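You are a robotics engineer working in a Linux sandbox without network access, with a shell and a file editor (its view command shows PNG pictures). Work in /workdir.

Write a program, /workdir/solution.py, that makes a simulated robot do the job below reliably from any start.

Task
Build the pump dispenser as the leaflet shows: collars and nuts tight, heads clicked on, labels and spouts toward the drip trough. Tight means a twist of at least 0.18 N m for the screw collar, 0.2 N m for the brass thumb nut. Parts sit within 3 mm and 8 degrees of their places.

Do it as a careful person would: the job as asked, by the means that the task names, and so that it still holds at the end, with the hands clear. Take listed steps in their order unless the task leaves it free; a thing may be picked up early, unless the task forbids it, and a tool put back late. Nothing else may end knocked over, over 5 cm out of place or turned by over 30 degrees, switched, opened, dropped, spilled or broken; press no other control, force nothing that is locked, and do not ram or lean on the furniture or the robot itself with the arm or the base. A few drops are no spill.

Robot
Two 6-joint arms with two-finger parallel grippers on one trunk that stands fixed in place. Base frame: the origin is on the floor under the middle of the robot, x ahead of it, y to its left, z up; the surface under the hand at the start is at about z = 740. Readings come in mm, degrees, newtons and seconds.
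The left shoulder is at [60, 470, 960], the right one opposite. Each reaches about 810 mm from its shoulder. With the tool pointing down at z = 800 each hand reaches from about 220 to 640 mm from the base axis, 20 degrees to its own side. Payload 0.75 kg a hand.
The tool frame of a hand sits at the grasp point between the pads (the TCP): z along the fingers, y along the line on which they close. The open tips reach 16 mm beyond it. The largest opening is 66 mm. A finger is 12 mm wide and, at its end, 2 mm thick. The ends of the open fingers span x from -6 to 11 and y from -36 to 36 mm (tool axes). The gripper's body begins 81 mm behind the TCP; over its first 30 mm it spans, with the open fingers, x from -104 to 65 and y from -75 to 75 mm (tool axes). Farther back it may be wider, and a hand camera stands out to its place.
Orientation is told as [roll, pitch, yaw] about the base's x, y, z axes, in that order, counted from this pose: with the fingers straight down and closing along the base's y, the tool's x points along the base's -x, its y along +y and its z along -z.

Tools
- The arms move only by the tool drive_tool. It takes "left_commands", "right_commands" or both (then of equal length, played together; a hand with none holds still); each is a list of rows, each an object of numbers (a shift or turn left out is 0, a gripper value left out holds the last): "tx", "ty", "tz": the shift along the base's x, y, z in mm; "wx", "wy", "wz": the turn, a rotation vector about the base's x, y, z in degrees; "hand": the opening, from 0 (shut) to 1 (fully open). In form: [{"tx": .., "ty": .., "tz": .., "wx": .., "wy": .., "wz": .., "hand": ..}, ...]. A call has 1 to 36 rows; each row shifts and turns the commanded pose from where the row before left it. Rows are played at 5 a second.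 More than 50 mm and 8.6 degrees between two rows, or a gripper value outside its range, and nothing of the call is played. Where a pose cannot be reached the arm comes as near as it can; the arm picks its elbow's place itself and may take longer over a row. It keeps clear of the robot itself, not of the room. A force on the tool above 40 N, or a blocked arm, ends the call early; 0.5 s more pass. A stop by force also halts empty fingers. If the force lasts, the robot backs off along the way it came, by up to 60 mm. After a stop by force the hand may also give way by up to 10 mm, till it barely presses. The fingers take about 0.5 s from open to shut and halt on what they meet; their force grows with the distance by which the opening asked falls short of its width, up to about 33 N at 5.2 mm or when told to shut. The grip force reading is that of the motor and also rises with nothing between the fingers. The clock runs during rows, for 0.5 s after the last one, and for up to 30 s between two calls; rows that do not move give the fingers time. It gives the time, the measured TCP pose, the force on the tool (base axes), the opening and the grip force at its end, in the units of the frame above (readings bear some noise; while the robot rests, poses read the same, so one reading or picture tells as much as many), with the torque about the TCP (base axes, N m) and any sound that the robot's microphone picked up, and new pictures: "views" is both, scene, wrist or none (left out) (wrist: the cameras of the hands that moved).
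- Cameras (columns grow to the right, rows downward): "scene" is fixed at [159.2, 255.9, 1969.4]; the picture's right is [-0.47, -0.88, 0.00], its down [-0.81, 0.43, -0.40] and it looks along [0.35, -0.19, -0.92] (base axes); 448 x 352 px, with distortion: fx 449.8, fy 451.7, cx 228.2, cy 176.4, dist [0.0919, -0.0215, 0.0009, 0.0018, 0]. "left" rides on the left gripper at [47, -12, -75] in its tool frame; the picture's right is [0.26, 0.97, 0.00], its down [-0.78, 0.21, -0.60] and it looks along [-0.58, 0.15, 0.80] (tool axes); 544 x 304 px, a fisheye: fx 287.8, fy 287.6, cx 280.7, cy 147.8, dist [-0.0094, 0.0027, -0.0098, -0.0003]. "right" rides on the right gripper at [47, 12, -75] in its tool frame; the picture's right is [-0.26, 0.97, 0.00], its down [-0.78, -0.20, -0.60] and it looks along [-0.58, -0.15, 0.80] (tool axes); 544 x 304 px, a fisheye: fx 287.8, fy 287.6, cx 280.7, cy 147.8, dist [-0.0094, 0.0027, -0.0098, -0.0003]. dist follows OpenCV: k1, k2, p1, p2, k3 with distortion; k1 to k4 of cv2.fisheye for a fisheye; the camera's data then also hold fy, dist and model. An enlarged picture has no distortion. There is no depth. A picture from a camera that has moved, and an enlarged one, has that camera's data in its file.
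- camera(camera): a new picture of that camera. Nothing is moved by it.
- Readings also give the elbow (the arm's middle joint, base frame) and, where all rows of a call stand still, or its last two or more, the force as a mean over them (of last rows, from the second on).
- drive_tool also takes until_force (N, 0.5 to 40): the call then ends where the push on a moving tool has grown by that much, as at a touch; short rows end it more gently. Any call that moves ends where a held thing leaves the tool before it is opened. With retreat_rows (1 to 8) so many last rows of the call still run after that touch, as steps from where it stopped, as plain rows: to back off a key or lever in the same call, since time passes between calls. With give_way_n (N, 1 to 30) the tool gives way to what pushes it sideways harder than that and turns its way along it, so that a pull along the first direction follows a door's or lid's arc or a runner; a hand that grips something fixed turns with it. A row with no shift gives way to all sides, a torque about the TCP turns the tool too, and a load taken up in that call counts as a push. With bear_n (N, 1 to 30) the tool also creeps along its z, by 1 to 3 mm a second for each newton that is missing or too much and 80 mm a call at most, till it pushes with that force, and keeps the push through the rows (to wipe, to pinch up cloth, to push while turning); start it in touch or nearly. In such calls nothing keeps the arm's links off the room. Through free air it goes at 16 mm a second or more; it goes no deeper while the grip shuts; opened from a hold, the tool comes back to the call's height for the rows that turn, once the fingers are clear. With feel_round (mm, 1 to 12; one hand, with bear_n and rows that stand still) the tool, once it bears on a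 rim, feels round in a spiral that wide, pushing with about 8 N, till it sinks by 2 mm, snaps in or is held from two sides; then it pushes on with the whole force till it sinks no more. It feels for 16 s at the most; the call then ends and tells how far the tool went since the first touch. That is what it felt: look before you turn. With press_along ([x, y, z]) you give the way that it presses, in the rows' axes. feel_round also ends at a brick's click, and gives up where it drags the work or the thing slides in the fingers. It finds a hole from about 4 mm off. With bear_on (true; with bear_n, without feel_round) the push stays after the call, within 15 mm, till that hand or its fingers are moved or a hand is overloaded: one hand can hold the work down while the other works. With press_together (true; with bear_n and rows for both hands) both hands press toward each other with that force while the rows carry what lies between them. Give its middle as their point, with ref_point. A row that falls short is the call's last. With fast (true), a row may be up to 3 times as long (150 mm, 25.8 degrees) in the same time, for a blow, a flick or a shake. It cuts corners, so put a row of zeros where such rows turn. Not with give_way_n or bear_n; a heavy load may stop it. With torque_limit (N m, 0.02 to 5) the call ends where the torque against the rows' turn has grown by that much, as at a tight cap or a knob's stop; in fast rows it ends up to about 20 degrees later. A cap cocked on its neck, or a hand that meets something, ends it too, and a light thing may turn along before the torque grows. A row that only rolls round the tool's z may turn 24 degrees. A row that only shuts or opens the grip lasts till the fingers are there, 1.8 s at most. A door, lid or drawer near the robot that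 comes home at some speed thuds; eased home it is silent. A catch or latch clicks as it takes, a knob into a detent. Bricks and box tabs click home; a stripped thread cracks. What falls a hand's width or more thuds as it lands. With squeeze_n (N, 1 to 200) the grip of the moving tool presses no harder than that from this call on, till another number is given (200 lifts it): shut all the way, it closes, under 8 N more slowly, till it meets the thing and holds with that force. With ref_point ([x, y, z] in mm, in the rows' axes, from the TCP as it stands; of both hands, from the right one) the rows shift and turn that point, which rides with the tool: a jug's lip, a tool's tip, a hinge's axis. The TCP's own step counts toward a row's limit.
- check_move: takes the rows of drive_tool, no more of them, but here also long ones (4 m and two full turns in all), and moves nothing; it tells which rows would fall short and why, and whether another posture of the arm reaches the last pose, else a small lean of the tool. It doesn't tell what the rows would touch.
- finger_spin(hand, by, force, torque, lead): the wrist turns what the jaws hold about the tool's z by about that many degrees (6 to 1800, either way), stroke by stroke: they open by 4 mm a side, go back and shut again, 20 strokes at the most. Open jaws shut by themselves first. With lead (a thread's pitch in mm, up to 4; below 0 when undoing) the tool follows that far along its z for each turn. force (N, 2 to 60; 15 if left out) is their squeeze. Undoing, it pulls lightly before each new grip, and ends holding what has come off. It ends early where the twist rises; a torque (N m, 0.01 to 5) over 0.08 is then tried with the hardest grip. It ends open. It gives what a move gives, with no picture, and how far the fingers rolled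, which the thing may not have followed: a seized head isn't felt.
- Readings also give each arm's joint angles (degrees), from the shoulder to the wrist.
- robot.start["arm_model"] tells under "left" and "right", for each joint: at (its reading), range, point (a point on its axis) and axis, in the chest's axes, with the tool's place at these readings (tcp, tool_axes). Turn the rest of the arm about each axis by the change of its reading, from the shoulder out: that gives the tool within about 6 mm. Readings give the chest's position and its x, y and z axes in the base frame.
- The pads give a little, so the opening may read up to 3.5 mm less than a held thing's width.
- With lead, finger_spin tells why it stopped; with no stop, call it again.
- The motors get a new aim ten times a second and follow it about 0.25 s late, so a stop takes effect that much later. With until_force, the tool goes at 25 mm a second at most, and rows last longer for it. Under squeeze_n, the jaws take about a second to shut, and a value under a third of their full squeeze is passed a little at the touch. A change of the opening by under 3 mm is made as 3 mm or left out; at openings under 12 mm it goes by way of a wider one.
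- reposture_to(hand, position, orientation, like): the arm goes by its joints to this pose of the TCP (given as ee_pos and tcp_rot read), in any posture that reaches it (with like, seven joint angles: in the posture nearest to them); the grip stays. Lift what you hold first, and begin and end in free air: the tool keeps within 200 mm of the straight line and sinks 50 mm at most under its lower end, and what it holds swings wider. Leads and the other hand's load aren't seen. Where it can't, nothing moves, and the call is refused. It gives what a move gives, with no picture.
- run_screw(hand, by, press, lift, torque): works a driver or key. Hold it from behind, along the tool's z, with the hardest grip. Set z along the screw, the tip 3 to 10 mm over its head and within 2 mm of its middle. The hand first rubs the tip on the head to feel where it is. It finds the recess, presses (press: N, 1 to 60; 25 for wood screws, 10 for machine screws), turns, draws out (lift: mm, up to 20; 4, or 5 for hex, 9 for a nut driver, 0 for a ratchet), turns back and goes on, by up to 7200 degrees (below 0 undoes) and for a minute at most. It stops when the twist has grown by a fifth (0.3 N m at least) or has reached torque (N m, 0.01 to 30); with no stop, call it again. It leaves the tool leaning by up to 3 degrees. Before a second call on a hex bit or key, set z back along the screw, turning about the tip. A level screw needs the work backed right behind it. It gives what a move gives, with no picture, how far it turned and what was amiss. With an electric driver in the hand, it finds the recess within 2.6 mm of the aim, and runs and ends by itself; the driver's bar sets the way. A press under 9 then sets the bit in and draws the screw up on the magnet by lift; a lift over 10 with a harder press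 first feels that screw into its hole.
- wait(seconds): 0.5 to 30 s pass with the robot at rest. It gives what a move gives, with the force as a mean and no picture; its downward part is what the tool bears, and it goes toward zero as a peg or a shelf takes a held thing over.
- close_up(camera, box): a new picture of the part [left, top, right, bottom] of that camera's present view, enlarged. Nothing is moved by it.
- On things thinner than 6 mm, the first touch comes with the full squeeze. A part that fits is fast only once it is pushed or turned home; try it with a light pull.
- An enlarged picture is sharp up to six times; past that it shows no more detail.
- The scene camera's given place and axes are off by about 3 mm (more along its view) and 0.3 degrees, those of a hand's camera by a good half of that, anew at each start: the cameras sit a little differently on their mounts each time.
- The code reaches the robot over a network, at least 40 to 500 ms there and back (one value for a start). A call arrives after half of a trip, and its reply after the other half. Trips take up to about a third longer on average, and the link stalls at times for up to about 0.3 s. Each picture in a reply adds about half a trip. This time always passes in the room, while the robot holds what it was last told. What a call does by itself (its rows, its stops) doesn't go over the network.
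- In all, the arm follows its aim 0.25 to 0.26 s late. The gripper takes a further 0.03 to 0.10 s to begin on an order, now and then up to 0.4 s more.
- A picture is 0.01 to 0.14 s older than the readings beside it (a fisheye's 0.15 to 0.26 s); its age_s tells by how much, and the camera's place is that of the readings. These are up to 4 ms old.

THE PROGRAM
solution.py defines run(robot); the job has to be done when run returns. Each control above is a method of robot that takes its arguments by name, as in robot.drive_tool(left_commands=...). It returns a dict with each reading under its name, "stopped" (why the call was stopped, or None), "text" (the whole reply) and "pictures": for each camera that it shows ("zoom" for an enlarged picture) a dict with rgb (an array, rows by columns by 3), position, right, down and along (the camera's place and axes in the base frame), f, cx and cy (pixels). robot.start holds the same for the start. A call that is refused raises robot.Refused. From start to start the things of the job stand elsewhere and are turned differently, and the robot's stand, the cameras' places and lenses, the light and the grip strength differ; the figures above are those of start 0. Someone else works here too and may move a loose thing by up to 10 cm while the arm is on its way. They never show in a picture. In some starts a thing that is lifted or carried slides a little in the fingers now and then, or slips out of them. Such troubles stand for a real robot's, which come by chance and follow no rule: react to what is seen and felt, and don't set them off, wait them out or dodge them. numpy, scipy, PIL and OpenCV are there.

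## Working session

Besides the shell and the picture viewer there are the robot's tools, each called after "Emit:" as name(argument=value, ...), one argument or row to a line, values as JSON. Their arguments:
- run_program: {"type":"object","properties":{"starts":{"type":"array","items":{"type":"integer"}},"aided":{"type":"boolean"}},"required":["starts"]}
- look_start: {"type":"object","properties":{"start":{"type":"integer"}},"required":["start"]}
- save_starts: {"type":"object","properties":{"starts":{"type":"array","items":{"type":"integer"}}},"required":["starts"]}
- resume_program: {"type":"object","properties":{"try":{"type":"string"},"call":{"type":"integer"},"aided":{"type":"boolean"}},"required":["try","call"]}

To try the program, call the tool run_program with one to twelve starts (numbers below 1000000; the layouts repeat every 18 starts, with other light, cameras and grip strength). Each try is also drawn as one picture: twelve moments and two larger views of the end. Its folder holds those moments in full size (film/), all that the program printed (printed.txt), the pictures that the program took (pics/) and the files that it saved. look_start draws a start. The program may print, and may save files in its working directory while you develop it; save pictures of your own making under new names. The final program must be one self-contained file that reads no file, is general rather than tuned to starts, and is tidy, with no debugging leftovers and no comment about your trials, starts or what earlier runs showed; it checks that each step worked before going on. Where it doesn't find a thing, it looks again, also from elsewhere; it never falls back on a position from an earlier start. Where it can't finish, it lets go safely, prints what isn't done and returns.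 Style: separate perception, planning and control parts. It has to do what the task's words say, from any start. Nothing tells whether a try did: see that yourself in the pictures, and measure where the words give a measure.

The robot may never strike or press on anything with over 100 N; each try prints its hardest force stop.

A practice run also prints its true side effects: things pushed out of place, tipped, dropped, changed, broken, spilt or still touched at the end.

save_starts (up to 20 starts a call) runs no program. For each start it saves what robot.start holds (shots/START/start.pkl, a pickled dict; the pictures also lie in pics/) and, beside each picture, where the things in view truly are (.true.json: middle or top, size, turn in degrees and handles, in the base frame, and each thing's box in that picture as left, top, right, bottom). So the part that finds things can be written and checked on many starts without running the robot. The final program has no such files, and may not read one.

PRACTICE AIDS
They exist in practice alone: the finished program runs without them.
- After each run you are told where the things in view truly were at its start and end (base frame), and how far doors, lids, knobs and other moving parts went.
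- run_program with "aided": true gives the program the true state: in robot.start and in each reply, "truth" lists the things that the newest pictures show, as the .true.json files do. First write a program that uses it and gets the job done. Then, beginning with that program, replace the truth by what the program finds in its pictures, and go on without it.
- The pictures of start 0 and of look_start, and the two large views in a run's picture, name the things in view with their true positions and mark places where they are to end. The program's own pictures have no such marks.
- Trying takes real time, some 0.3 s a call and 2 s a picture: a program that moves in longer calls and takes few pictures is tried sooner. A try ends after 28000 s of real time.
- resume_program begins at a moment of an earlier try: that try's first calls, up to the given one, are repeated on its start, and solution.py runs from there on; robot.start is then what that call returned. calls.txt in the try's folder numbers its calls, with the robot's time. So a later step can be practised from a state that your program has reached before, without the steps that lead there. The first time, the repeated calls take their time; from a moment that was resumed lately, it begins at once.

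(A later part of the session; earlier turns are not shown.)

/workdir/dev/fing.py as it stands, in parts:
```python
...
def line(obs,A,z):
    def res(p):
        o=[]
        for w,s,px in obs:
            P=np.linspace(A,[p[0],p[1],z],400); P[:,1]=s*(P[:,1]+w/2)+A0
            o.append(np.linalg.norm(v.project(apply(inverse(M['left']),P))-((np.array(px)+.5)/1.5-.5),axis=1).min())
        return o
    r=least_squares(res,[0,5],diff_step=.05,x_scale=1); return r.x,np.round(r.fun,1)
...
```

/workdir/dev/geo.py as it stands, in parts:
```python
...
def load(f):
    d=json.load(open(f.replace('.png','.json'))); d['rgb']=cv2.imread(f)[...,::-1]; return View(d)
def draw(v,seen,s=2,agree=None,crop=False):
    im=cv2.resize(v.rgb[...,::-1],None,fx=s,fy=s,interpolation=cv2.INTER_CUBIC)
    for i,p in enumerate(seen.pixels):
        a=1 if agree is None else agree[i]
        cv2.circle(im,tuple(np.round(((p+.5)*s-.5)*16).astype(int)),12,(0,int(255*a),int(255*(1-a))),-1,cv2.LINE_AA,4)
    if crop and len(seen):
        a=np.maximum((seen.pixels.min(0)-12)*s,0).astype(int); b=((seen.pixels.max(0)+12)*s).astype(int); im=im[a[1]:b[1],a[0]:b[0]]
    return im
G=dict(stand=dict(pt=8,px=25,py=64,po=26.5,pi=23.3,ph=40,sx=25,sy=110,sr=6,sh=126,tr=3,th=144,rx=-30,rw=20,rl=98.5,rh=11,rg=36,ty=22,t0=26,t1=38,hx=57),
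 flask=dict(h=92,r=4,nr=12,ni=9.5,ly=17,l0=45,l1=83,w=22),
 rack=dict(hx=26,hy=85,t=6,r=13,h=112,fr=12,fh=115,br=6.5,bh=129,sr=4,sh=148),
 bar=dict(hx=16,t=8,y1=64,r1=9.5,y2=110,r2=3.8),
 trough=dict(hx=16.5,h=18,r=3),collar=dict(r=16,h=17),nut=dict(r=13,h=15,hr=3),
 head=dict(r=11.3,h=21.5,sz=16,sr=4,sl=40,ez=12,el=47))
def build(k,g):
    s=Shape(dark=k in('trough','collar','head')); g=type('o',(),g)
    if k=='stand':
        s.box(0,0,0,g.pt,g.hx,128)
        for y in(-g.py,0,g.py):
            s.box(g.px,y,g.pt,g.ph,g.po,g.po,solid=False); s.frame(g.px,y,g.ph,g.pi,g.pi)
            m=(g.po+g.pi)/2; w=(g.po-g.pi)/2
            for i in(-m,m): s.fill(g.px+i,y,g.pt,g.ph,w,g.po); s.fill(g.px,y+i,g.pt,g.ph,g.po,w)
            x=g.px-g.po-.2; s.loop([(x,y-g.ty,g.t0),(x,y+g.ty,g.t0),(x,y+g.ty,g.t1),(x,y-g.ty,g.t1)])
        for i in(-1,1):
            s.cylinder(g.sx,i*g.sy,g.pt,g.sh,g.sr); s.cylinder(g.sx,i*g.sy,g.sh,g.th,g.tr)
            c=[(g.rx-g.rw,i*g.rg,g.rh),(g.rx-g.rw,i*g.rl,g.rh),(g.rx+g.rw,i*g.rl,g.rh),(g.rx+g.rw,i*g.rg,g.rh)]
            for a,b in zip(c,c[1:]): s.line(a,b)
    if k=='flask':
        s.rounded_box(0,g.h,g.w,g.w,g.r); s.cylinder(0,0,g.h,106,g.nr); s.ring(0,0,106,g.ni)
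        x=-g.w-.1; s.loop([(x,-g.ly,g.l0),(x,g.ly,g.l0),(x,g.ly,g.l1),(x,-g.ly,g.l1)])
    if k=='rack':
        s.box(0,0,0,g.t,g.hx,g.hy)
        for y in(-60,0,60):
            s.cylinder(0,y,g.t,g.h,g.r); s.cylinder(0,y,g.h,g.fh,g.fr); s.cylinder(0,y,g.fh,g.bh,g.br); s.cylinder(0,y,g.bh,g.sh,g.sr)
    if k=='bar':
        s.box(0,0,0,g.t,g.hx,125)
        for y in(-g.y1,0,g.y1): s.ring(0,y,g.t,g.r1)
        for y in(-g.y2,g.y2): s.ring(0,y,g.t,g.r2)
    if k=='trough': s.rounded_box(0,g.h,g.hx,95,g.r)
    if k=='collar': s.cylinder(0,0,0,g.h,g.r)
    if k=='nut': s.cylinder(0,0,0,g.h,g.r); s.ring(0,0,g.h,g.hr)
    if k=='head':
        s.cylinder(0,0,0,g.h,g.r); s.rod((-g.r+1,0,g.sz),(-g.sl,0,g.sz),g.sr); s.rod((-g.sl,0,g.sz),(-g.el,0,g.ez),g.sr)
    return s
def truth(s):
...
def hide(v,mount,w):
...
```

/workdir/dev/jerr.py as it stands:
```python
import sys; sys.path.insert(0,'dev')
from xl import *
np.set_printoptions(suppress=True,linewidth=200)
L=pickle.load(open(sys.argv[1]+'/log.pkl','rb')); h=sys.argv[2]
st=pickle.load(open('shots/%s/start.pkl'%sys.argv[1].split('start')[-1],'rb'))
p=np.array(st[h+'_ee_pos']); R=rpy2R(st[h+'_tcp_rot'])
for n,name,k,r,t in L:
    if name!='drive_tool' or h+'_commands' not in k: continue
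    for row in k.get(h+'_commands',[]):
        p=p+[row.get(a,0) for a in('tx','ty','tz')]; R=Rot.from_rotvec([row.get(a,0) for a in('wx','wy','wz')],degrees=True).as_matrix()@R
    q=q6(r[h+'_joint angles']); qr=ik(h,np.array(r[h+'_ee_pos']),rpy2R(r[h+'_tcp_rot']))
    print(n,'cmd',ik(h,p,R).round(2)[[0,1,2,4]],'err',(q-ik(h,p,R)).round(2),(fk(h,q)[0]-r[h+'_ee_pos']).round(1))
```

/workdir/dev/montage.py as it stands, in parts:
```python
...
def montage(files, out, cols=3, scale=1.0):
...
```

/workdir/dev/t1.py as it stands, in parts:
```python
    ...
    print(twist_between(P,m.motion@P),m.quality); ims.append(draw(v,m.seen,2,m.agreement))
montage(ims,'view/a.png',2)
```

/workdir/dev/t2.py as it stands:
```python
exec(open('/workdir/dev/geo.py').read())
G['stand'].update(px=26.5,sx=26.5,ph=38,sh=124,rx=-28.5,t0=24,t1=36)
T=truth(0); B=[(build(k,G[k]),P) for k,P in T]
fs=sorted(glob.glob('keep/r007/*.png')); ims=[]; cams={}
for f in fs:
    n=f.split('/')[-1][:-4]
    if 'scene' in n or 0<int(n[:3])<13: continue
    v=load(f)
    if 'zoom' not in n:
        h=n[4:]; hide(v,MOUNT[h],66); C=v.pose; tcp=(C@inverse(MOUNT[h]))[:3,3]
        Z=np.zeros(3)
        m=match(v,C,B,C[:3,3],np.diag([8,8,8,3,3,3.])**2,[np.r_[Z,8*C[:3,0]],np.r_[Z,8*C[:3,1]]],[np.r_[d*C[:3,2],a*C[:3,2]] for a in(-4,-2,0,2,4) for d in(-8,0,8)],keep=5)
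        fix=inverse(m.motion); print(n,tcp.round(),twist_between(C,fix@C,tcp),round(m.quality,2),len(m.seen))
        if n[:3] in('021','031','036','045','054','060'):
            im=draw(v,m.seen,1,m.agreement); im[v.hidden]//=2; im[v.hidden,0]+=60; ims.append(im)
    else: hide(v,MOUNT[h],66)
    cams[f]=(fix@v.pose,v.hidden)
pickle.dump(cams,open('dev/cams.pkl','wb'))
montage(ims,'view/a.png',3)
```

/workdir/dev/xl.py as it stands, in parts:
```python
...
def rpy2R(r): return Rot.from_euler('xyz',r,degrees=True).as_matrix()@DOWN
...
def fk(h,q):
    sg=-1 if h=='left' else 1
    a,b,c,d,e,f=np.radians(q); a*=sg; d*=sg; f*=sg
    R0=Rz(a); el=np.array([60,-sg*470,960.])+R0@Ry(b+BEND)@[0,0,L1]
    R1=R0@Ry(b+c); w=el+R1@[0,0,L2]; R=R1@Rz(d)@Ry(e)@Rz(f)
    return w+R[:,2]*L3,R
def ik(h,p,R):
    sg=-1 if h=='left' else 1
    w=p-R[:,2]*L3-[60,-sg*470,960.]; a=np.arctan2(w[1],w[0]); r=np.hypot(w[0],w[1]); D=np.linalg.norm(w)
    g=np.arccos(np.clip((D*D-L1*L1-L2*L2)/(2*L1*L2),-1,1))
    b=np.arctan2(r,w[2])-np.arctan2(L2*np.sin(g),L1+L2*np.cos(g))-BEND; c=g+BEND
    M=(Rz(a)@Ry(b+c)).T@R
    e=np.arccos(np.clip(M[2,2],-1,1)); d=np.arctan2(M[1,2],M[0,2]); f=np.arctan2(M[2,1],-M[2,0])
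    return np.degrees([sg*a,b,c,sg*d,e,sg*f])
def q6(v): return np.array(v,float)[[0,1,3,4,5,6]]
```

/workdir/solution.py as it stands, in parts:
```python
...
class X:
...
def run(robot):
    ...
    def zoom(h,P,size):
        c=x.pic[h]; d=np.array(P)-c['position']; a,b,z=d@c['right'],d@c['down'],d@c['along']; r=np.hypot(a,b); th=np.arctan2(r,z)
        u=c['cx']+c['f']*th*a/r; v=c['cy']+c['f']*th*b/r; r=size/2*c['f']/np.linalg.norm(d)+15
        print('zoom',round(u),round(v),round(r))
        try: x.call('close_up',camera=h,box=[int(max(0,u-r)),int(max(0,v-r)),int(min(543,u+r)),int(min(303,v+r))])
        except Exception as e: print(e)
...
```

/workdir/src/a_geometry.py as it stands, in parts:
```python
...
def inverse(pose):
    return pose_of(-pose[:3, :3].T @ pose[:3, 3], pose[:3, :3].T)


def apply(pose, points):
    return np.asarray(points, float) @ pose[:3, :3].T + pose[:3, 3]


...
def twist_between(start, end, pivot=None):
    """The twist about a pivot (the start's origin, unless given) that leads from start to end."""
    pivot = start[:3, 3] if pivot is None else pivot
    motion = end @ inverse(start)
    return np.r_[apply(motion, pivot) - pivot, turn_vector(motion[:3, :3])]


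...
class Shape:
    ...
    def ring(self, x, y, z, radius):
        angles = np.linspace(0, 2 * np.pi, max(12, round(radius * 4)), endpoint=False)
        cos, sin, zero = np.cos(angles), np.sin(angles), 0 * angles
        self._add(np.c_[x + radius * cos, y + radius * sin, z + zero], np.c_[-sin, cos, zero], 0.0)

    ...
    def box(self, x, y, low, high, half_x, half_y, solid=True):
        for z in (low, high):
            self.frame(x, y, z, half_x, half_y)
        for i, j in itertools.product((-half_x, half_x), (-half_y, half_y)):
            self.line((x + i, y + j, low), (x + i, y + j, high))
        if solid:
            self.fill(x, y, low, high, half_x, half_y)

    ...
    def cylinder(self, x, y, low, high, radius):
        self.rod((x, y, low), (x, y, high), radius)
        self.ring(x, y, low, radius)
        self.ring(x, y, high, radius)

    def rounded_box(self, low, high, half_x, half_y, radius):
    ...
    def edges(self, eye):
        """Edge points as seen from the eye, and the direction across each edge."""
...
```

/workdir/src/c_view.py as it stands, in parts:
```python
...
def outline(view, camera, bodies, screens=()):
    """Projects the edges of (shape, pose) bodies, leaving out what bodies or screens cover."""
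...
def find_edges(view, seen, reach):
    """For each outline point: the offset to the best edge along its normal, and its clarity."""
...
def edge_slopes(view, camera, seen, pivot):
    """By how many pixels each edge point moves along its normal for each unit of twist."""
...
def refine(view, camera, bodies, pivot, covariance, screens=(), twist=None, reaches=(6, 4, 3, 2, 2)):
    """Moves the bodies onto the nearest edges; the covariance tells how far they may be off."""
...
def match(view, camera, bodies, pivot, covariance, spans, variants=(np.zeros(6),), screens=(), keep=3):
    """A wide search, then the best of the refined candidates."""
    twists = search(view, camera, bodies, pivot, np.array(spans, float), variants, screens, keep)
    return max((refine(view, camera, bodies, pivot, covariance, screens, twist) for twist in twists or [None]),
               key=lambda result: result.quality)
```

View /workdir/view/a.png

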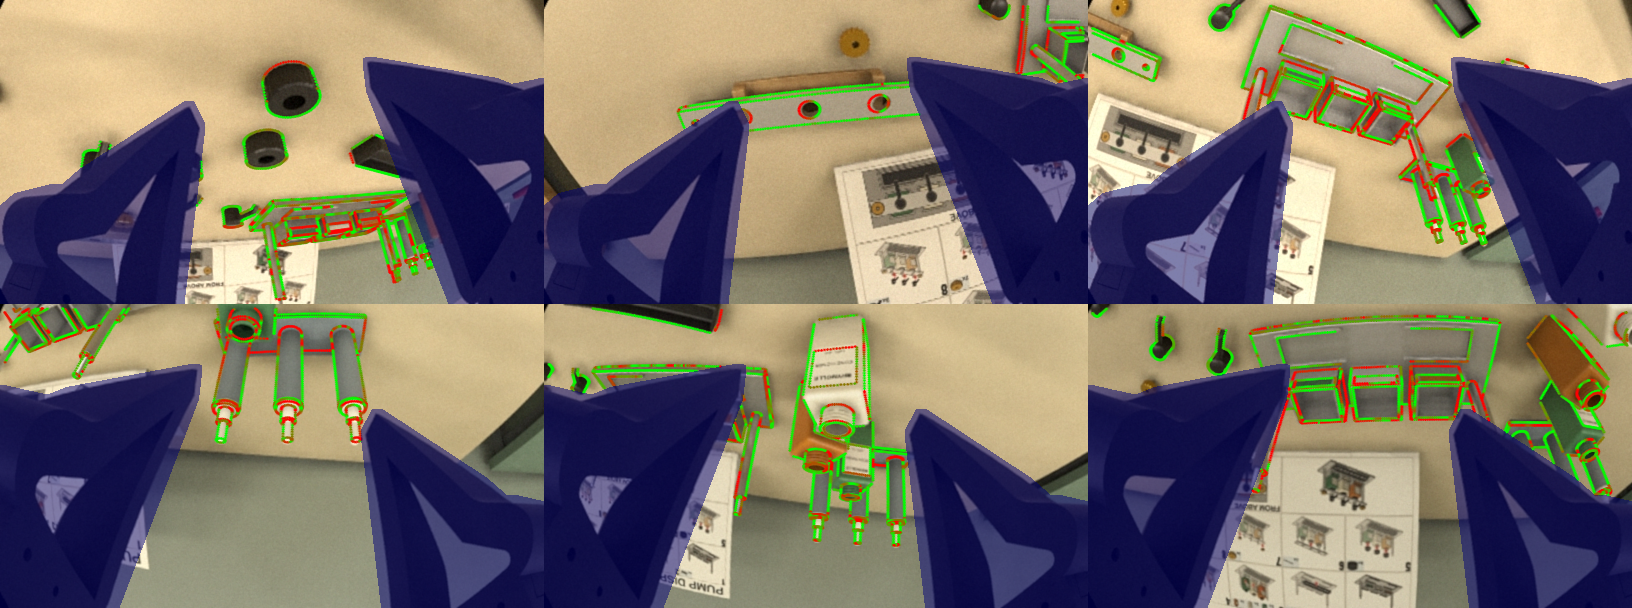

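```bash
cd /workdir
cat > dev/t3.py <<'E'
exec(open('/workdir/dev/geo.py').read())
G['stand'].update(px=26.5,sx=26.5,ph=38,sh=124,rx=-28.5,t0=24,t1=36,sy=111)
G['flask'].update(l0=42,l1=80); G['rack'].update(bh=130,hx=24)
cams=pickle.load(open('dev/cams.pkl','rb')); data=[]
for f,(C,hid) in cams.items():
    v=load(f); v.hidden=hid; data.append((f,v,C,truth(0)))
for s,d in ((0,'r003'),(2,'r006_2'),(9,'r006_9')):
    T=truth(s); B=[(build(k,G[k]),P) for k,P in T]; v=load(f'keep/{d}/00{int(s>0)}_scene.png'); C=v.pose; Z=np.zeros(3)
    m=match(v,C,B,C[:3,3],np.diag([3,3,5,.3,.3,.3])**2,[np.r_[Z,1.2*C[:3,0]],np.r_[Z,1.2*C[:3,1]]]); print(s,twist_between(C,inverse(m.motion)@C),m.quality)
    for f in glob.glob(f'keep/{d}/*zoom.png'): data.append((f,load(f),inverse(m.motion)@C,T))
FIX={'stand':['hx','th','rg'],'flask':['w'],'rack':['sh'],'bar':[],'trough':[],'collar':['h'],'nut':['h'],'head':[]}
ims=[]
for k in G:
    g=G[k]; names=[n for n in g if n not in FIX[k]]; items=[]
    for f,v,C,T in data:
        for i,(kk,P) in enumerate(T):
            if kk!=k: continue
            scr=[(build(a,G[a]),Q) for j,(a,Q) in enumerate(T) if j!=i and a in('flask','stand')]
            seen=outline(v,C,[(build(k,g),P)],scr)
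            if len(seen)>(60 if k in('stand','flask','rack','bar','trough') else 30) and np.linalg.norm(seen.points.mean(0)-C[:3,3])/v.focal[0]<1.0: items.append([f,v,C,P,scr,np.zeros(6)])
    for it,rs in enumerate([2.5,2,1.5,1.2,1,.8,.6,.5,.5,.5]):
        sh=build(k,g); alt=[build(k,{**g,n:g[n]+1e-3}) for n in names]; H=np.eye(len(names))*3; b=np.zeros(len(names)); qs=[]; ms=[]
        for item in items:
            f,v,C,P,scr,tw=item; ppm=v.focal[0]/np.linalg.norm(P[:3,3]-C[:3,3]); reach=max(2,rs*ppm); cov=np.diag([1.5,1.5,.3,.1,.1,1])**2
            m=refine(v,C,[(sh,P)],P[:3,3],cov,scr,tw,(reach*1.5,reach)); Q=m.motion@P; item[5]=twist_between(P,Q); qs.append(m.quality); ms.append((ppm*len(m.seen),v,m))
            if len(m.seen)<10: continue
            seen=outline(v,C,[(sh,Q)],scr); off,cl=find_edges(v,seen,reach); w=cl/(1+(off/(.6*reach))**2)**2/max(1,ppm/2); J=edge_slopes(v,C,seen,Q[:3,3])
            eye=apply(inverse(Q),C[:3,3]); p0=sh.edges(eye)[0]
            K=np.array([np.sum(((a.edges(eye)[0]-p0)[seen.index]@Q[:3,:3].T)*J[:,:3],1)*1e3 if len(a.points)==len(p0) else 0*w for a in alt]).T
            A=np.linalg.inv(J.T@(w[:,None]*J)+np.linalg.inv(cov)); KJ=K.T@(w[:,None]*J)
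            H+=K.T@(w[:,None]*K)-KJ@A@KJ.T; b+=K.T@(w*off)-KJ@A@(J.T@(w*off)-np.linalg.inv(cov)@item[5])
        for n,d in zip(names,np.linalg.solve(H,b)): g[n]+=d*1.3
    print(k,len(items),'q',np.mean(qs).round(2),{n:round(float(x),1) for n,x in g.items()})
    for _,v,m in sorted(ms,key=lambda a:-a[0])[:2 if k=='stand' else 1]:
        if k in('stand','flask','rack','head','nut'): im=draw(v,m.seen,2,m.agreement,True); s=min(600/im.shape[1],480/im.shape[0]); ims.append(cv2.resize(im,None,fx=s,fy=s,interpolation=cv2.INTER_AREA))
pickle.dump(G,open('dev/G.pkl','wb')); montage(ims,'view/a.png',3)
E
time python3 dev/t3.py
```

```text
0 [ 3.47 -1.64  5.33 -0.12 -0.   -0.13] 0.6590279267164629
2 [-1.08 -4.65  7.12 -0.38  0.08  0.08] 0.7012946031269949
9 [ 1.04 -2.5   8.19  0.2   0.18 -0.03] 0.6772667571352673
stand 26 q 0.56 {'pt': 7.5, 'px': 24.7, 'py': 64.6, 'po': 26.5, 'pi': 23.5, 'ph': 39.0, 'sx': 23.6, 'sy': 111.9, 'sr': 6.4, 'sh': 123.9, 'tr': 2.7, 'th': 144.0, 'rx': -30.5, 'rw': 19.6, 'rl': 97.9, 'rh': 11.1, 'rg': 36.0, 'ty': 22.5, 't0': 26.3, 't1': 39.1, 'hx': 57.0}
flask 39 q 0.77 {'h': 91.8, 'r': 5.1, 'nr': 11.8, 'ni': 9.0, 'ly': 16.7, 'l0': 42.0, 'l1': 82.5, 'w': 22.0}
rack 16 q 0.7 {'hx': 27.9, 'hy': 84.8, 't': 7.0, 'r': 12.9, 'h': 109.4, 'fr': 12.0, 'fh': 111.0, 'br': 6.4, 'bh': 125.9, 'sr': 3.9, 'sh': 148.0}
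bar 16 q 0.92 {'hx': 16.1, 't': 8.0, 'y1': 66.0, 'r1': 8.7, 'y2': 111.9, 'r2': 3.4}
trough 8 q 0.89 {'hx': 16.4, 'h': 20.2, 'r': 4.0}
collar 45 q 0.83 {'r': 16.0, 'h': 17.0}
nut 10 q 0.54 {'r': 12.5, 'h': 15.0, 'hr': 3.3}
head 49 q 0.89 {'r': 11.4, 'h': 21.2, 'sz': 18.1, 'sr': 3.8, 'sl': 39.8, 'ez': 10.9, 'el': 46.2}
real	0m34.755s
user	0m33.898s
sys	0m0.480s
```

View /workdir/view/a.png

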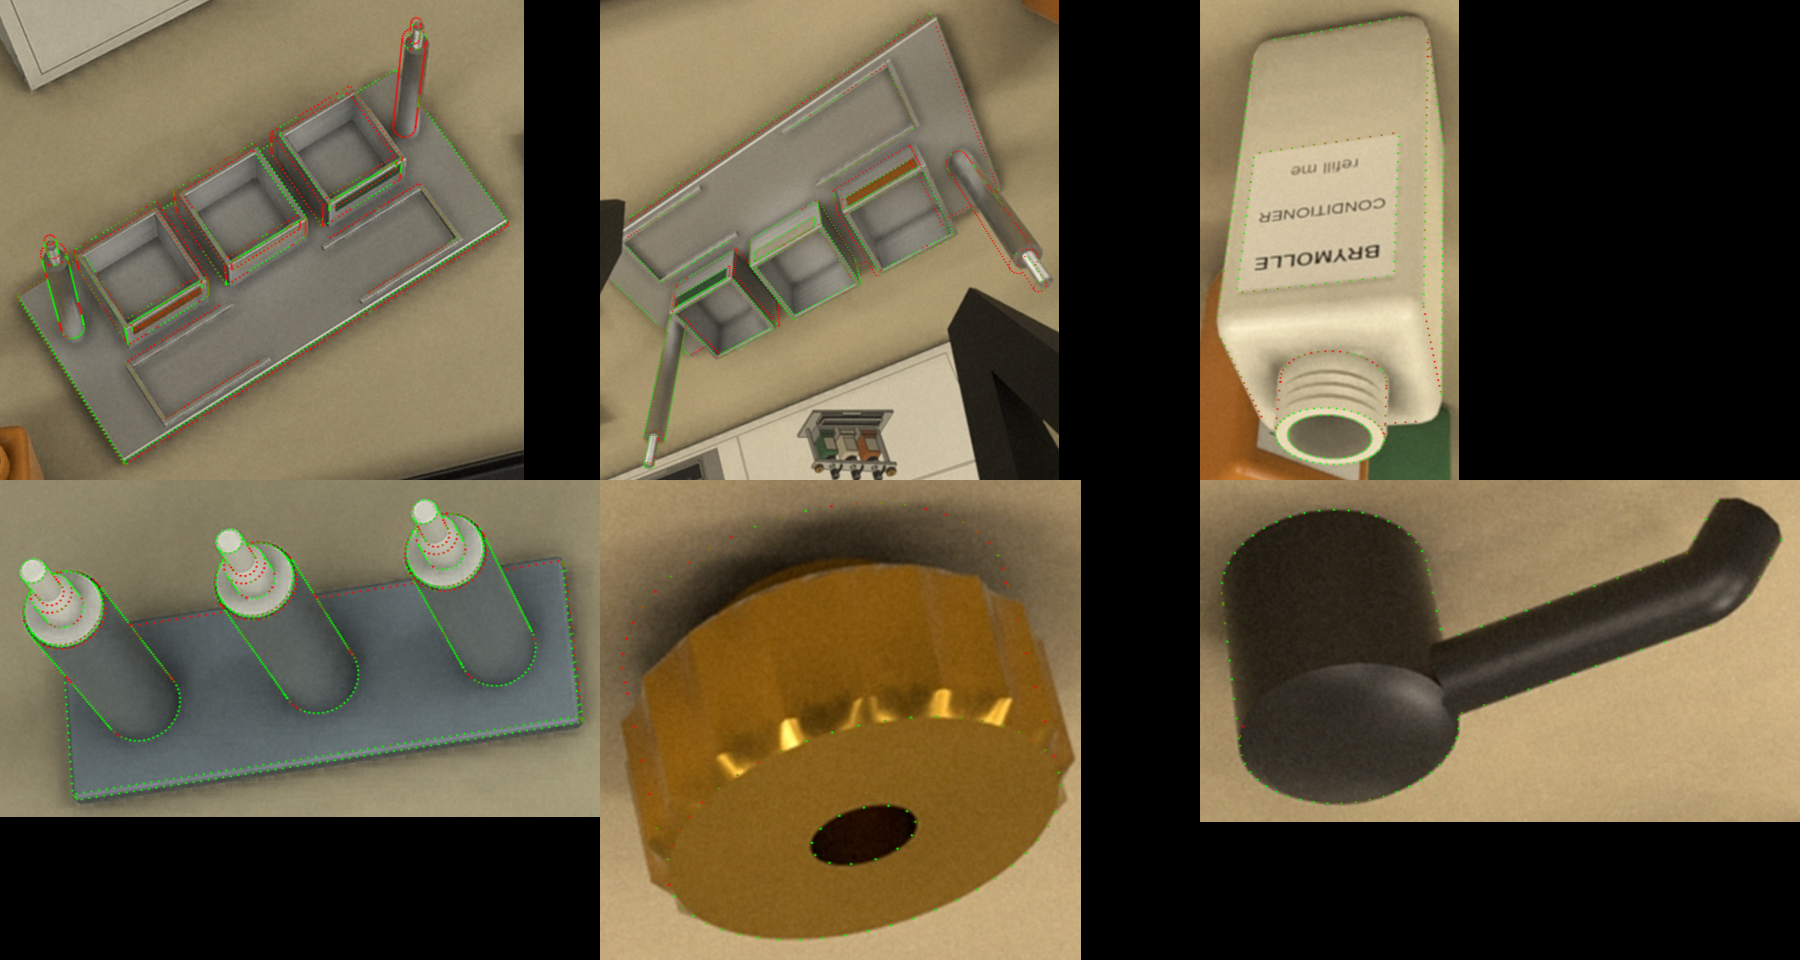

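```bash
cd /workdir; python3 - <<'E'
s=open('dev/geo.py').read()
s=s.replace("s.cylinder(g.sx,i*g.sy,g.pt,g.sh,g.sr); s.cylinder(g.sx,i*g.sy,g.sh,g.th,g.tr)","s.cylinder(g.px,i*g.sy,g.pt,g.sh,g.sr); s.cylinder(g.px,i*g.sy,g.sh,g.th,g.tr)")
s=s.replace("            c=[(g.rx-g.rw,i*g.rg,g.rh),(g.rx-g.rw,i*g.rl,g.rh),(g.rx+g.rw,i*g.rl,g.rh),(g.rx+g.rw,i*g.rg,g.rh)]\n            for a,b in zip(c,c[1:]): s.line(a,b)",
"            for e in (0,g.re):\n                c=[(g.rx-g.rw-e,i*g.rg,g.rh),(g.rx-g.rw-e,i*(g.rl+e),g.rh),(g.rx+g.rw+e,i*(g.rl+e),g.rh),(g.rx+g.rw+e,i*g.rg,g.rh)]\n                for a,b in zip(c,c[1:]): s.line(a,b)")
s=s.replace("if k=='trough': s.rounded_box(0,g.h,g.hx,95,g.r)","""if k=='trough':
        s.box(0,0,g.l,g.h,g.hx,g.hy-g.r); s.box(0,0,g.l,g.h,g.hx-g.r,g.hy)
        for i,j in itertools.product((-1,1),(-1,1)): s.cylinder(i*(g.hx-g.r),j*(g.hy-g.r),g.l,g.h,g.r)""")
s=s.replace("if k=='nut': s.cylinder(0,0,0,g.h,g.r); s.ring(0,0,g.h,g.hr)","if k=='nut': s.cylinder(0,0,g.l,g.t,g.r); s.cylinder(0,0,0,g.l,g.br); s.ring(0,0,g.h,g.hr)")
open('dev/geo.py','w').write(s)
s=open('dev/t3.py').read()
s=s.replace("G['stand'].update(px=26.5,sx=26.5,ph=38,sh=124,rx=-28.5,t0=24,t1=36,sy=111)\nG['flask'].update(l0=42,l1=80); G['rack'].update(bh=130,hx=24)",
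"G=pickle.load(open('dev/G.pkl','rb')); G['stand'].update(px=25,py=66,po=25.8,pi=22.8,ph=38,pt=8,sh=122,sy=112,sr=6,rx=-31,rw=17.5,rl=96,re=2.5,rh=11,t0=24,t1=36,th=143); G['trough'].update(l=.5,h=18,hy=95,r=4); G['nut'].update(l=4,t=14.5,br=8); G['rack'].update(h=108,fh=110.5,t=6)")
s=s.replace("'stand':['hx','th','rg']","'stand':['hx','rg','sy','sx']").replace("pickle.dump(G,open('dev/G.pkl','wb'))","pickle.dump(G,open('dev/G2.pkl','wb'))")
s=s.replace("            m=refine(v,C,[(sh,P)],P[:3,3],cov,scr,tw,(reach*1.5,reach))","            if k=='stand': cov=np.diag([3,3,2,.5,.5,1])**2\n            m=refine(v,C,[(sh,P)],P[:3,3],cov,scr,tw,(reach*1.5,reach))\n            if it in(0,3): m=match(v,C,[(sh,P)],P[:3,3],cov,[[6,0,0,0,0,0],[0,6,0,0,0,0]],[np.r_[0,0,0,0,0,a] for a in(-1,0,1)],scr)\n            m=m")
s=s.replace("[2.5,2,1.5,1.2,1,.8,.6,.5,.5,.5]","[1.5,1.5,1.2,1.2,1,.8,.6,.5,.5,.5,.5,.5]").replace("if k in('stand','flask','rack','head','nut')","if k in('stand',)").replace("s=min(600/im.shape[1],480/im.shape[0])","s=min(800/im.shape[1],700/im.shape[0])").replace("montage(ims,'view/a.png',3)","montage(ims,'view/a.png',2)")
open('dev/t3.py','w').write(s)
E
time python3 dev/t3.py | tee dev/dims.txt
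```

```text
0 [ 3.07 -0.74  3.7  -0.18 -0.02 -0.08] 0.6807971353028042
2 [ 2.08 -2.77  6.38 -0.42  0.22  0.08] 0.744804431947481
9 [-0.47 -0.22  6.43  0.1   0.11 -0.04] 0.6977145024538807
stand 26 q 0.75 {'pt': 6.6, 'px': 22.3, 'py': 66.1, 'po': 25.9, 'pi': 23.1, 'ph': 40.2, 'sx': 23.6, 'sy': 112.0, 'sr': 6.4, 'sh': 120.7, 'tr': 2.5, 'th': 142.2, 'rx': -32.5, 'rw': 17.9, 'rl': 96.7, 'rh': 11.6, 'rg': 36.0, 'ty': 22.0, 't0': 27.3, 't1': 39.9, 'hx': 57.0, 're': 2.4}
flask 39 q 0.79 {'h': 91.7, 'r': 5.2, 'nr': 11.8, 'ni': 9.0, 'ly': 16.7, 'l0': 42.1, 'l1': 82.6, 'w': 22.0}
rack 16 q 0.69 {'hx': 27.9, 'hy': 84.7, 't': 7.3, 'r': 12.9, 'h': 109.3, 'fr': 12.0, 'fh': 110.9, 'br': 6.4, 'bh': 125.5, 'sr': 3.9, 'sh': 148.0}
bar 16 q 0.92 {'hx': 16.1, 't': 8.0, 'y1': 66.0, 'r1': 8.7, 'y2': 111.9, 'r2': 3.4}
trough 9 q 0.89 {'hx': 16.3, 'h': 16.9, 'r': 4.8, 'l': 2.5, 'hy': 95.0}
collar 45 q 0.83 {'r': 16.0, 'h': 17.0}
nut 10 q 0.65 {'r': 12.9, 'h': 15.0, 'hr': 3.3, 'l': 5.1, 't': 14.4, 'br': 6.9}
head 49 q 0.89 {'r': 11.4, 'h': 21.2, 'sz': 18.1, 'sr': 3.8, 'sl': 39.7, 'ez': 10.8, 'el': 46.2}
real	1m4.054s
user	1m0.667s
sys	0m2.699s
```

View /workdir/view/a.png

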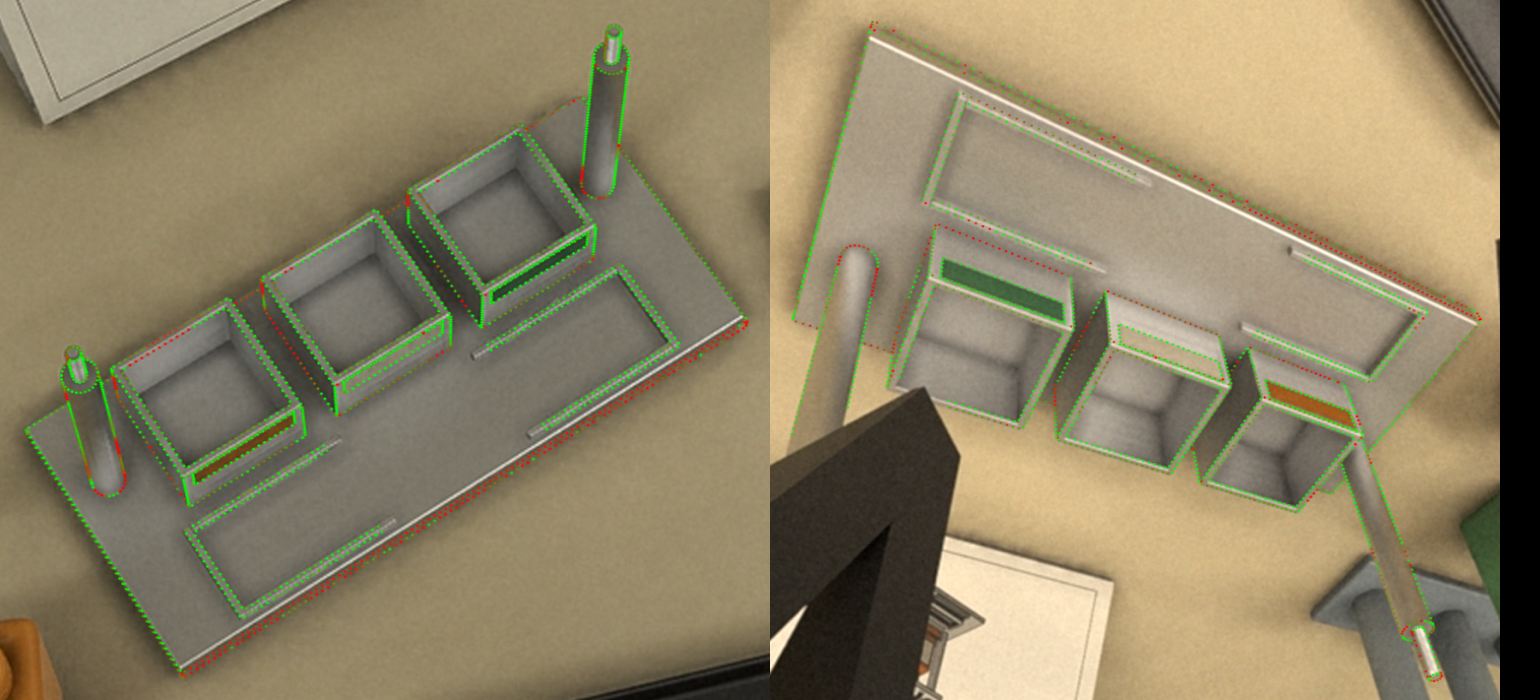

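```bash
cd /workdir
cat > dev/kreg.py <<'E'
import sys; sys.path.insert(0,'dev')
from xl import *
np.set_printoptions(suppress=True,linewidth=200,precision=3)
def jac(h,q):
    p,R=fk(h,q); J=[]
    for i in range(6):
        p1,R1=fk(h,q+np.eye(6)[i]*.01); J.append(np.r_[(p1-p)/1000,Rot.from_matrix(R1@R.T).as_rotvec()]/np.radians(.01))
    return np.array(J).T
for run in('004_start0','005_start0','006_start2','006_start9'):
    L=pickle.load(open('runs/'+run+'/log.pkl','rb')); h='left'
    st=pickle.load(open('shots/%s/start.pkl'%run.split('start')[-1],'rb'))
    p=np.array(st[h+'_ee_pos']); R=rpy2R(st[h+'_tcp_rot']); E=[];T=[]
    for n,name,k,r,t in L:
        if name!='drive_tool' or h+'_commands' not in k: continue
        for row in k.get(h+'_commands',[]):
            p=p+[row.get(a,0) for a in('tx','ty','tz')]; R=Rot.from_rotvec([row.get(a,0) for a in('wx','wy','wz')],degrees=True).as_matrix()@R
        q=q6(r[h+'_joint angles'])
        if q[0]>20: E.append(q-ik(h,p,R)); T.append(jac(h,q).T@np.r_[r[h+'_ft_force'],r[h+'_torque']])
    E=np.array(E);T=np.array(T); print(run,len(E))
    f=[np.polyfit(E[:,j],T[:,j],1) for j in range(6)]
    print(' K Nm/deg',np.array(f)[:,0],'err at zero torque',-np.array(f)[:,1]/np.array(f)[:,0],'corr',np.array([np.corrcoef(E[:,j],T[:,j])[0,1] for j in range(6)]),'sdE',E.std(0))
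E
python3 dev/kreg.py
```

```text
004_start0 41
 K Nm/deg [ 1.238 -0.094  1.857 -0.115  2.105  0.179] err at zero torque [ 0.172  3.473  1.335 -0.78  -0.088  0.54 ] corr [ 0.605 -0.068  0.35  -0.112  0.415  0.694] sdE [0.171 0.535 0.419 0.134 0.308 0.188]
005_start0 7
 K Nm/deg [ 1.063  0.018  2.627  1.585  1.491 -0.126] err at zero torque [ 0.461 35.857 -0.02  -0.727  1.192 -0.216] corr [ 0.966  0.006  0.697  0.921  0.287 -0.798] sdE [1.162 0.529 0.955 0.281 0.461 0.201]
006_start2 95
 K Nm/deg [ 0.368  0.253  3.885  0.206 -0.72   0.157] err at zero torque [-0.177 -0.528  0.802  0.283 -0.512 -0.384] corr [ 0.294  0.176  0.808  0.319 -0.138  0.629] sdE [0.236 0.68  0.447 0.218 0.282 0.268]
006_start9 95
 K Nm/deg [ 0.756  0.111  3.121  0.328 -0.09   0.186] err at zero torque [-0.107 -2.127  0.899  0.412 -0.063 -0.353] corr [ 0.621  0.063  0.71   0.447 -0.018  0.737] sdE [0.345 0.664 0.569 0.213 0.337 0.296]
```

```bash
cd /workdir; python3 - <<'E'
s=open('dev/kreg.py').read()
s=s.replace("T.append(jac(h,q).T@np.r_[r[h+'_ft_force'],r[h+'_torque']])","A=np.linalg.inv(jac(h,q).T)[:3,:5]; T.append(np.c_[A*E[-1][:5],A,r[h+'_ft_force']])")
s=s[:s.index("    f=[np")]+"""    T=T.reshape(-1,11); A=T[:,:10]; x=np.linalg.solve(A.T@A+np.eye(10)*.3,A.T@T[:,10]); print(x, (A@x-T[:,10]).std(),T[:,10].std())
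    if run=='005_start0': print(E)
"""
open('dev/kreg.py','w').write(s)
E
python3 dev/kreg.py; python3 dev/jerr.py runs/006_start9 left | tail -5
```

```text
004_start0 41
[ 1.142  3.008  0.974 -1.087 -1.877 -0.159  0.272 -0.594 -0.959 -0.052] 2.462226714027736 5.018022776067838
005_start0 7
[ 1.773 -1.899  1.708  4.691 -3.929  1.136 -0.275 -0.7    6.757  2.479] 3.5847894489181966 9.062191272401856
[[-0.12  -0.649  0.862 -0.609  0.465 -0.007]
 [ 0.268  0.134  0.981 -0.914  0.512  0.424]
 [ 0.401  1.107 -1.165 -0.796  1.889  0.187]
 [ 0.301  0.359 -0.009 -0.788  1.098  0.141]
 [-0.892  0.823 -1.054 -0.952  1.008 -0.118]
 [-1.953  0.428 -1.261 -1.322  0.585 -0.04 ]
 [-2.787  0.    -1.393 -1.452  0.75  -0.226]]
006_start2 95
[ 0.518  1.537  1.782  1.546 -2.309  0.073 -0.669 -2.005 -0.719 -1.631] 1.8603614708170457 4.575851289105247
006_start9 95
[ 0.557  1.648  1.365 -2.321 -2.356  0.045  0.077 -0.891  1.531 -0.987] 2.7090314896048526 5.19432279999707
110 cmd [33.01 49.51 64.35 37.27] err [ 0.49 -0.41  2.55  0.31 -1.07 -0.48] [-0.4  0.1 -0.7]
111 cmd [33.01 53.07 64.64 33.5 ] err [ 0.09 -0.87  1.86  0.47 -1.2  -0.78] [-0.1  0.5 -0.6]
112 cmd [30.36 37.41 96.74 17.04] err [ 1.74 -0.81 -0.84  0.77 -2.14 -1.34] [ 0.3  0.4 -0.2]
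113 cmd [31.43 42.28 86.69 22.23] err [ 0.87 -0.98  1.31  0.49 -1.13 -0.44] [ 0.3  0.  -0.2]
114 cmd [31.43 28.79 80.9  41.14] err [-0.03  1.31  1.4   0.56 -0.74 -0.58] [-0.1  0.1 -0.5]
```

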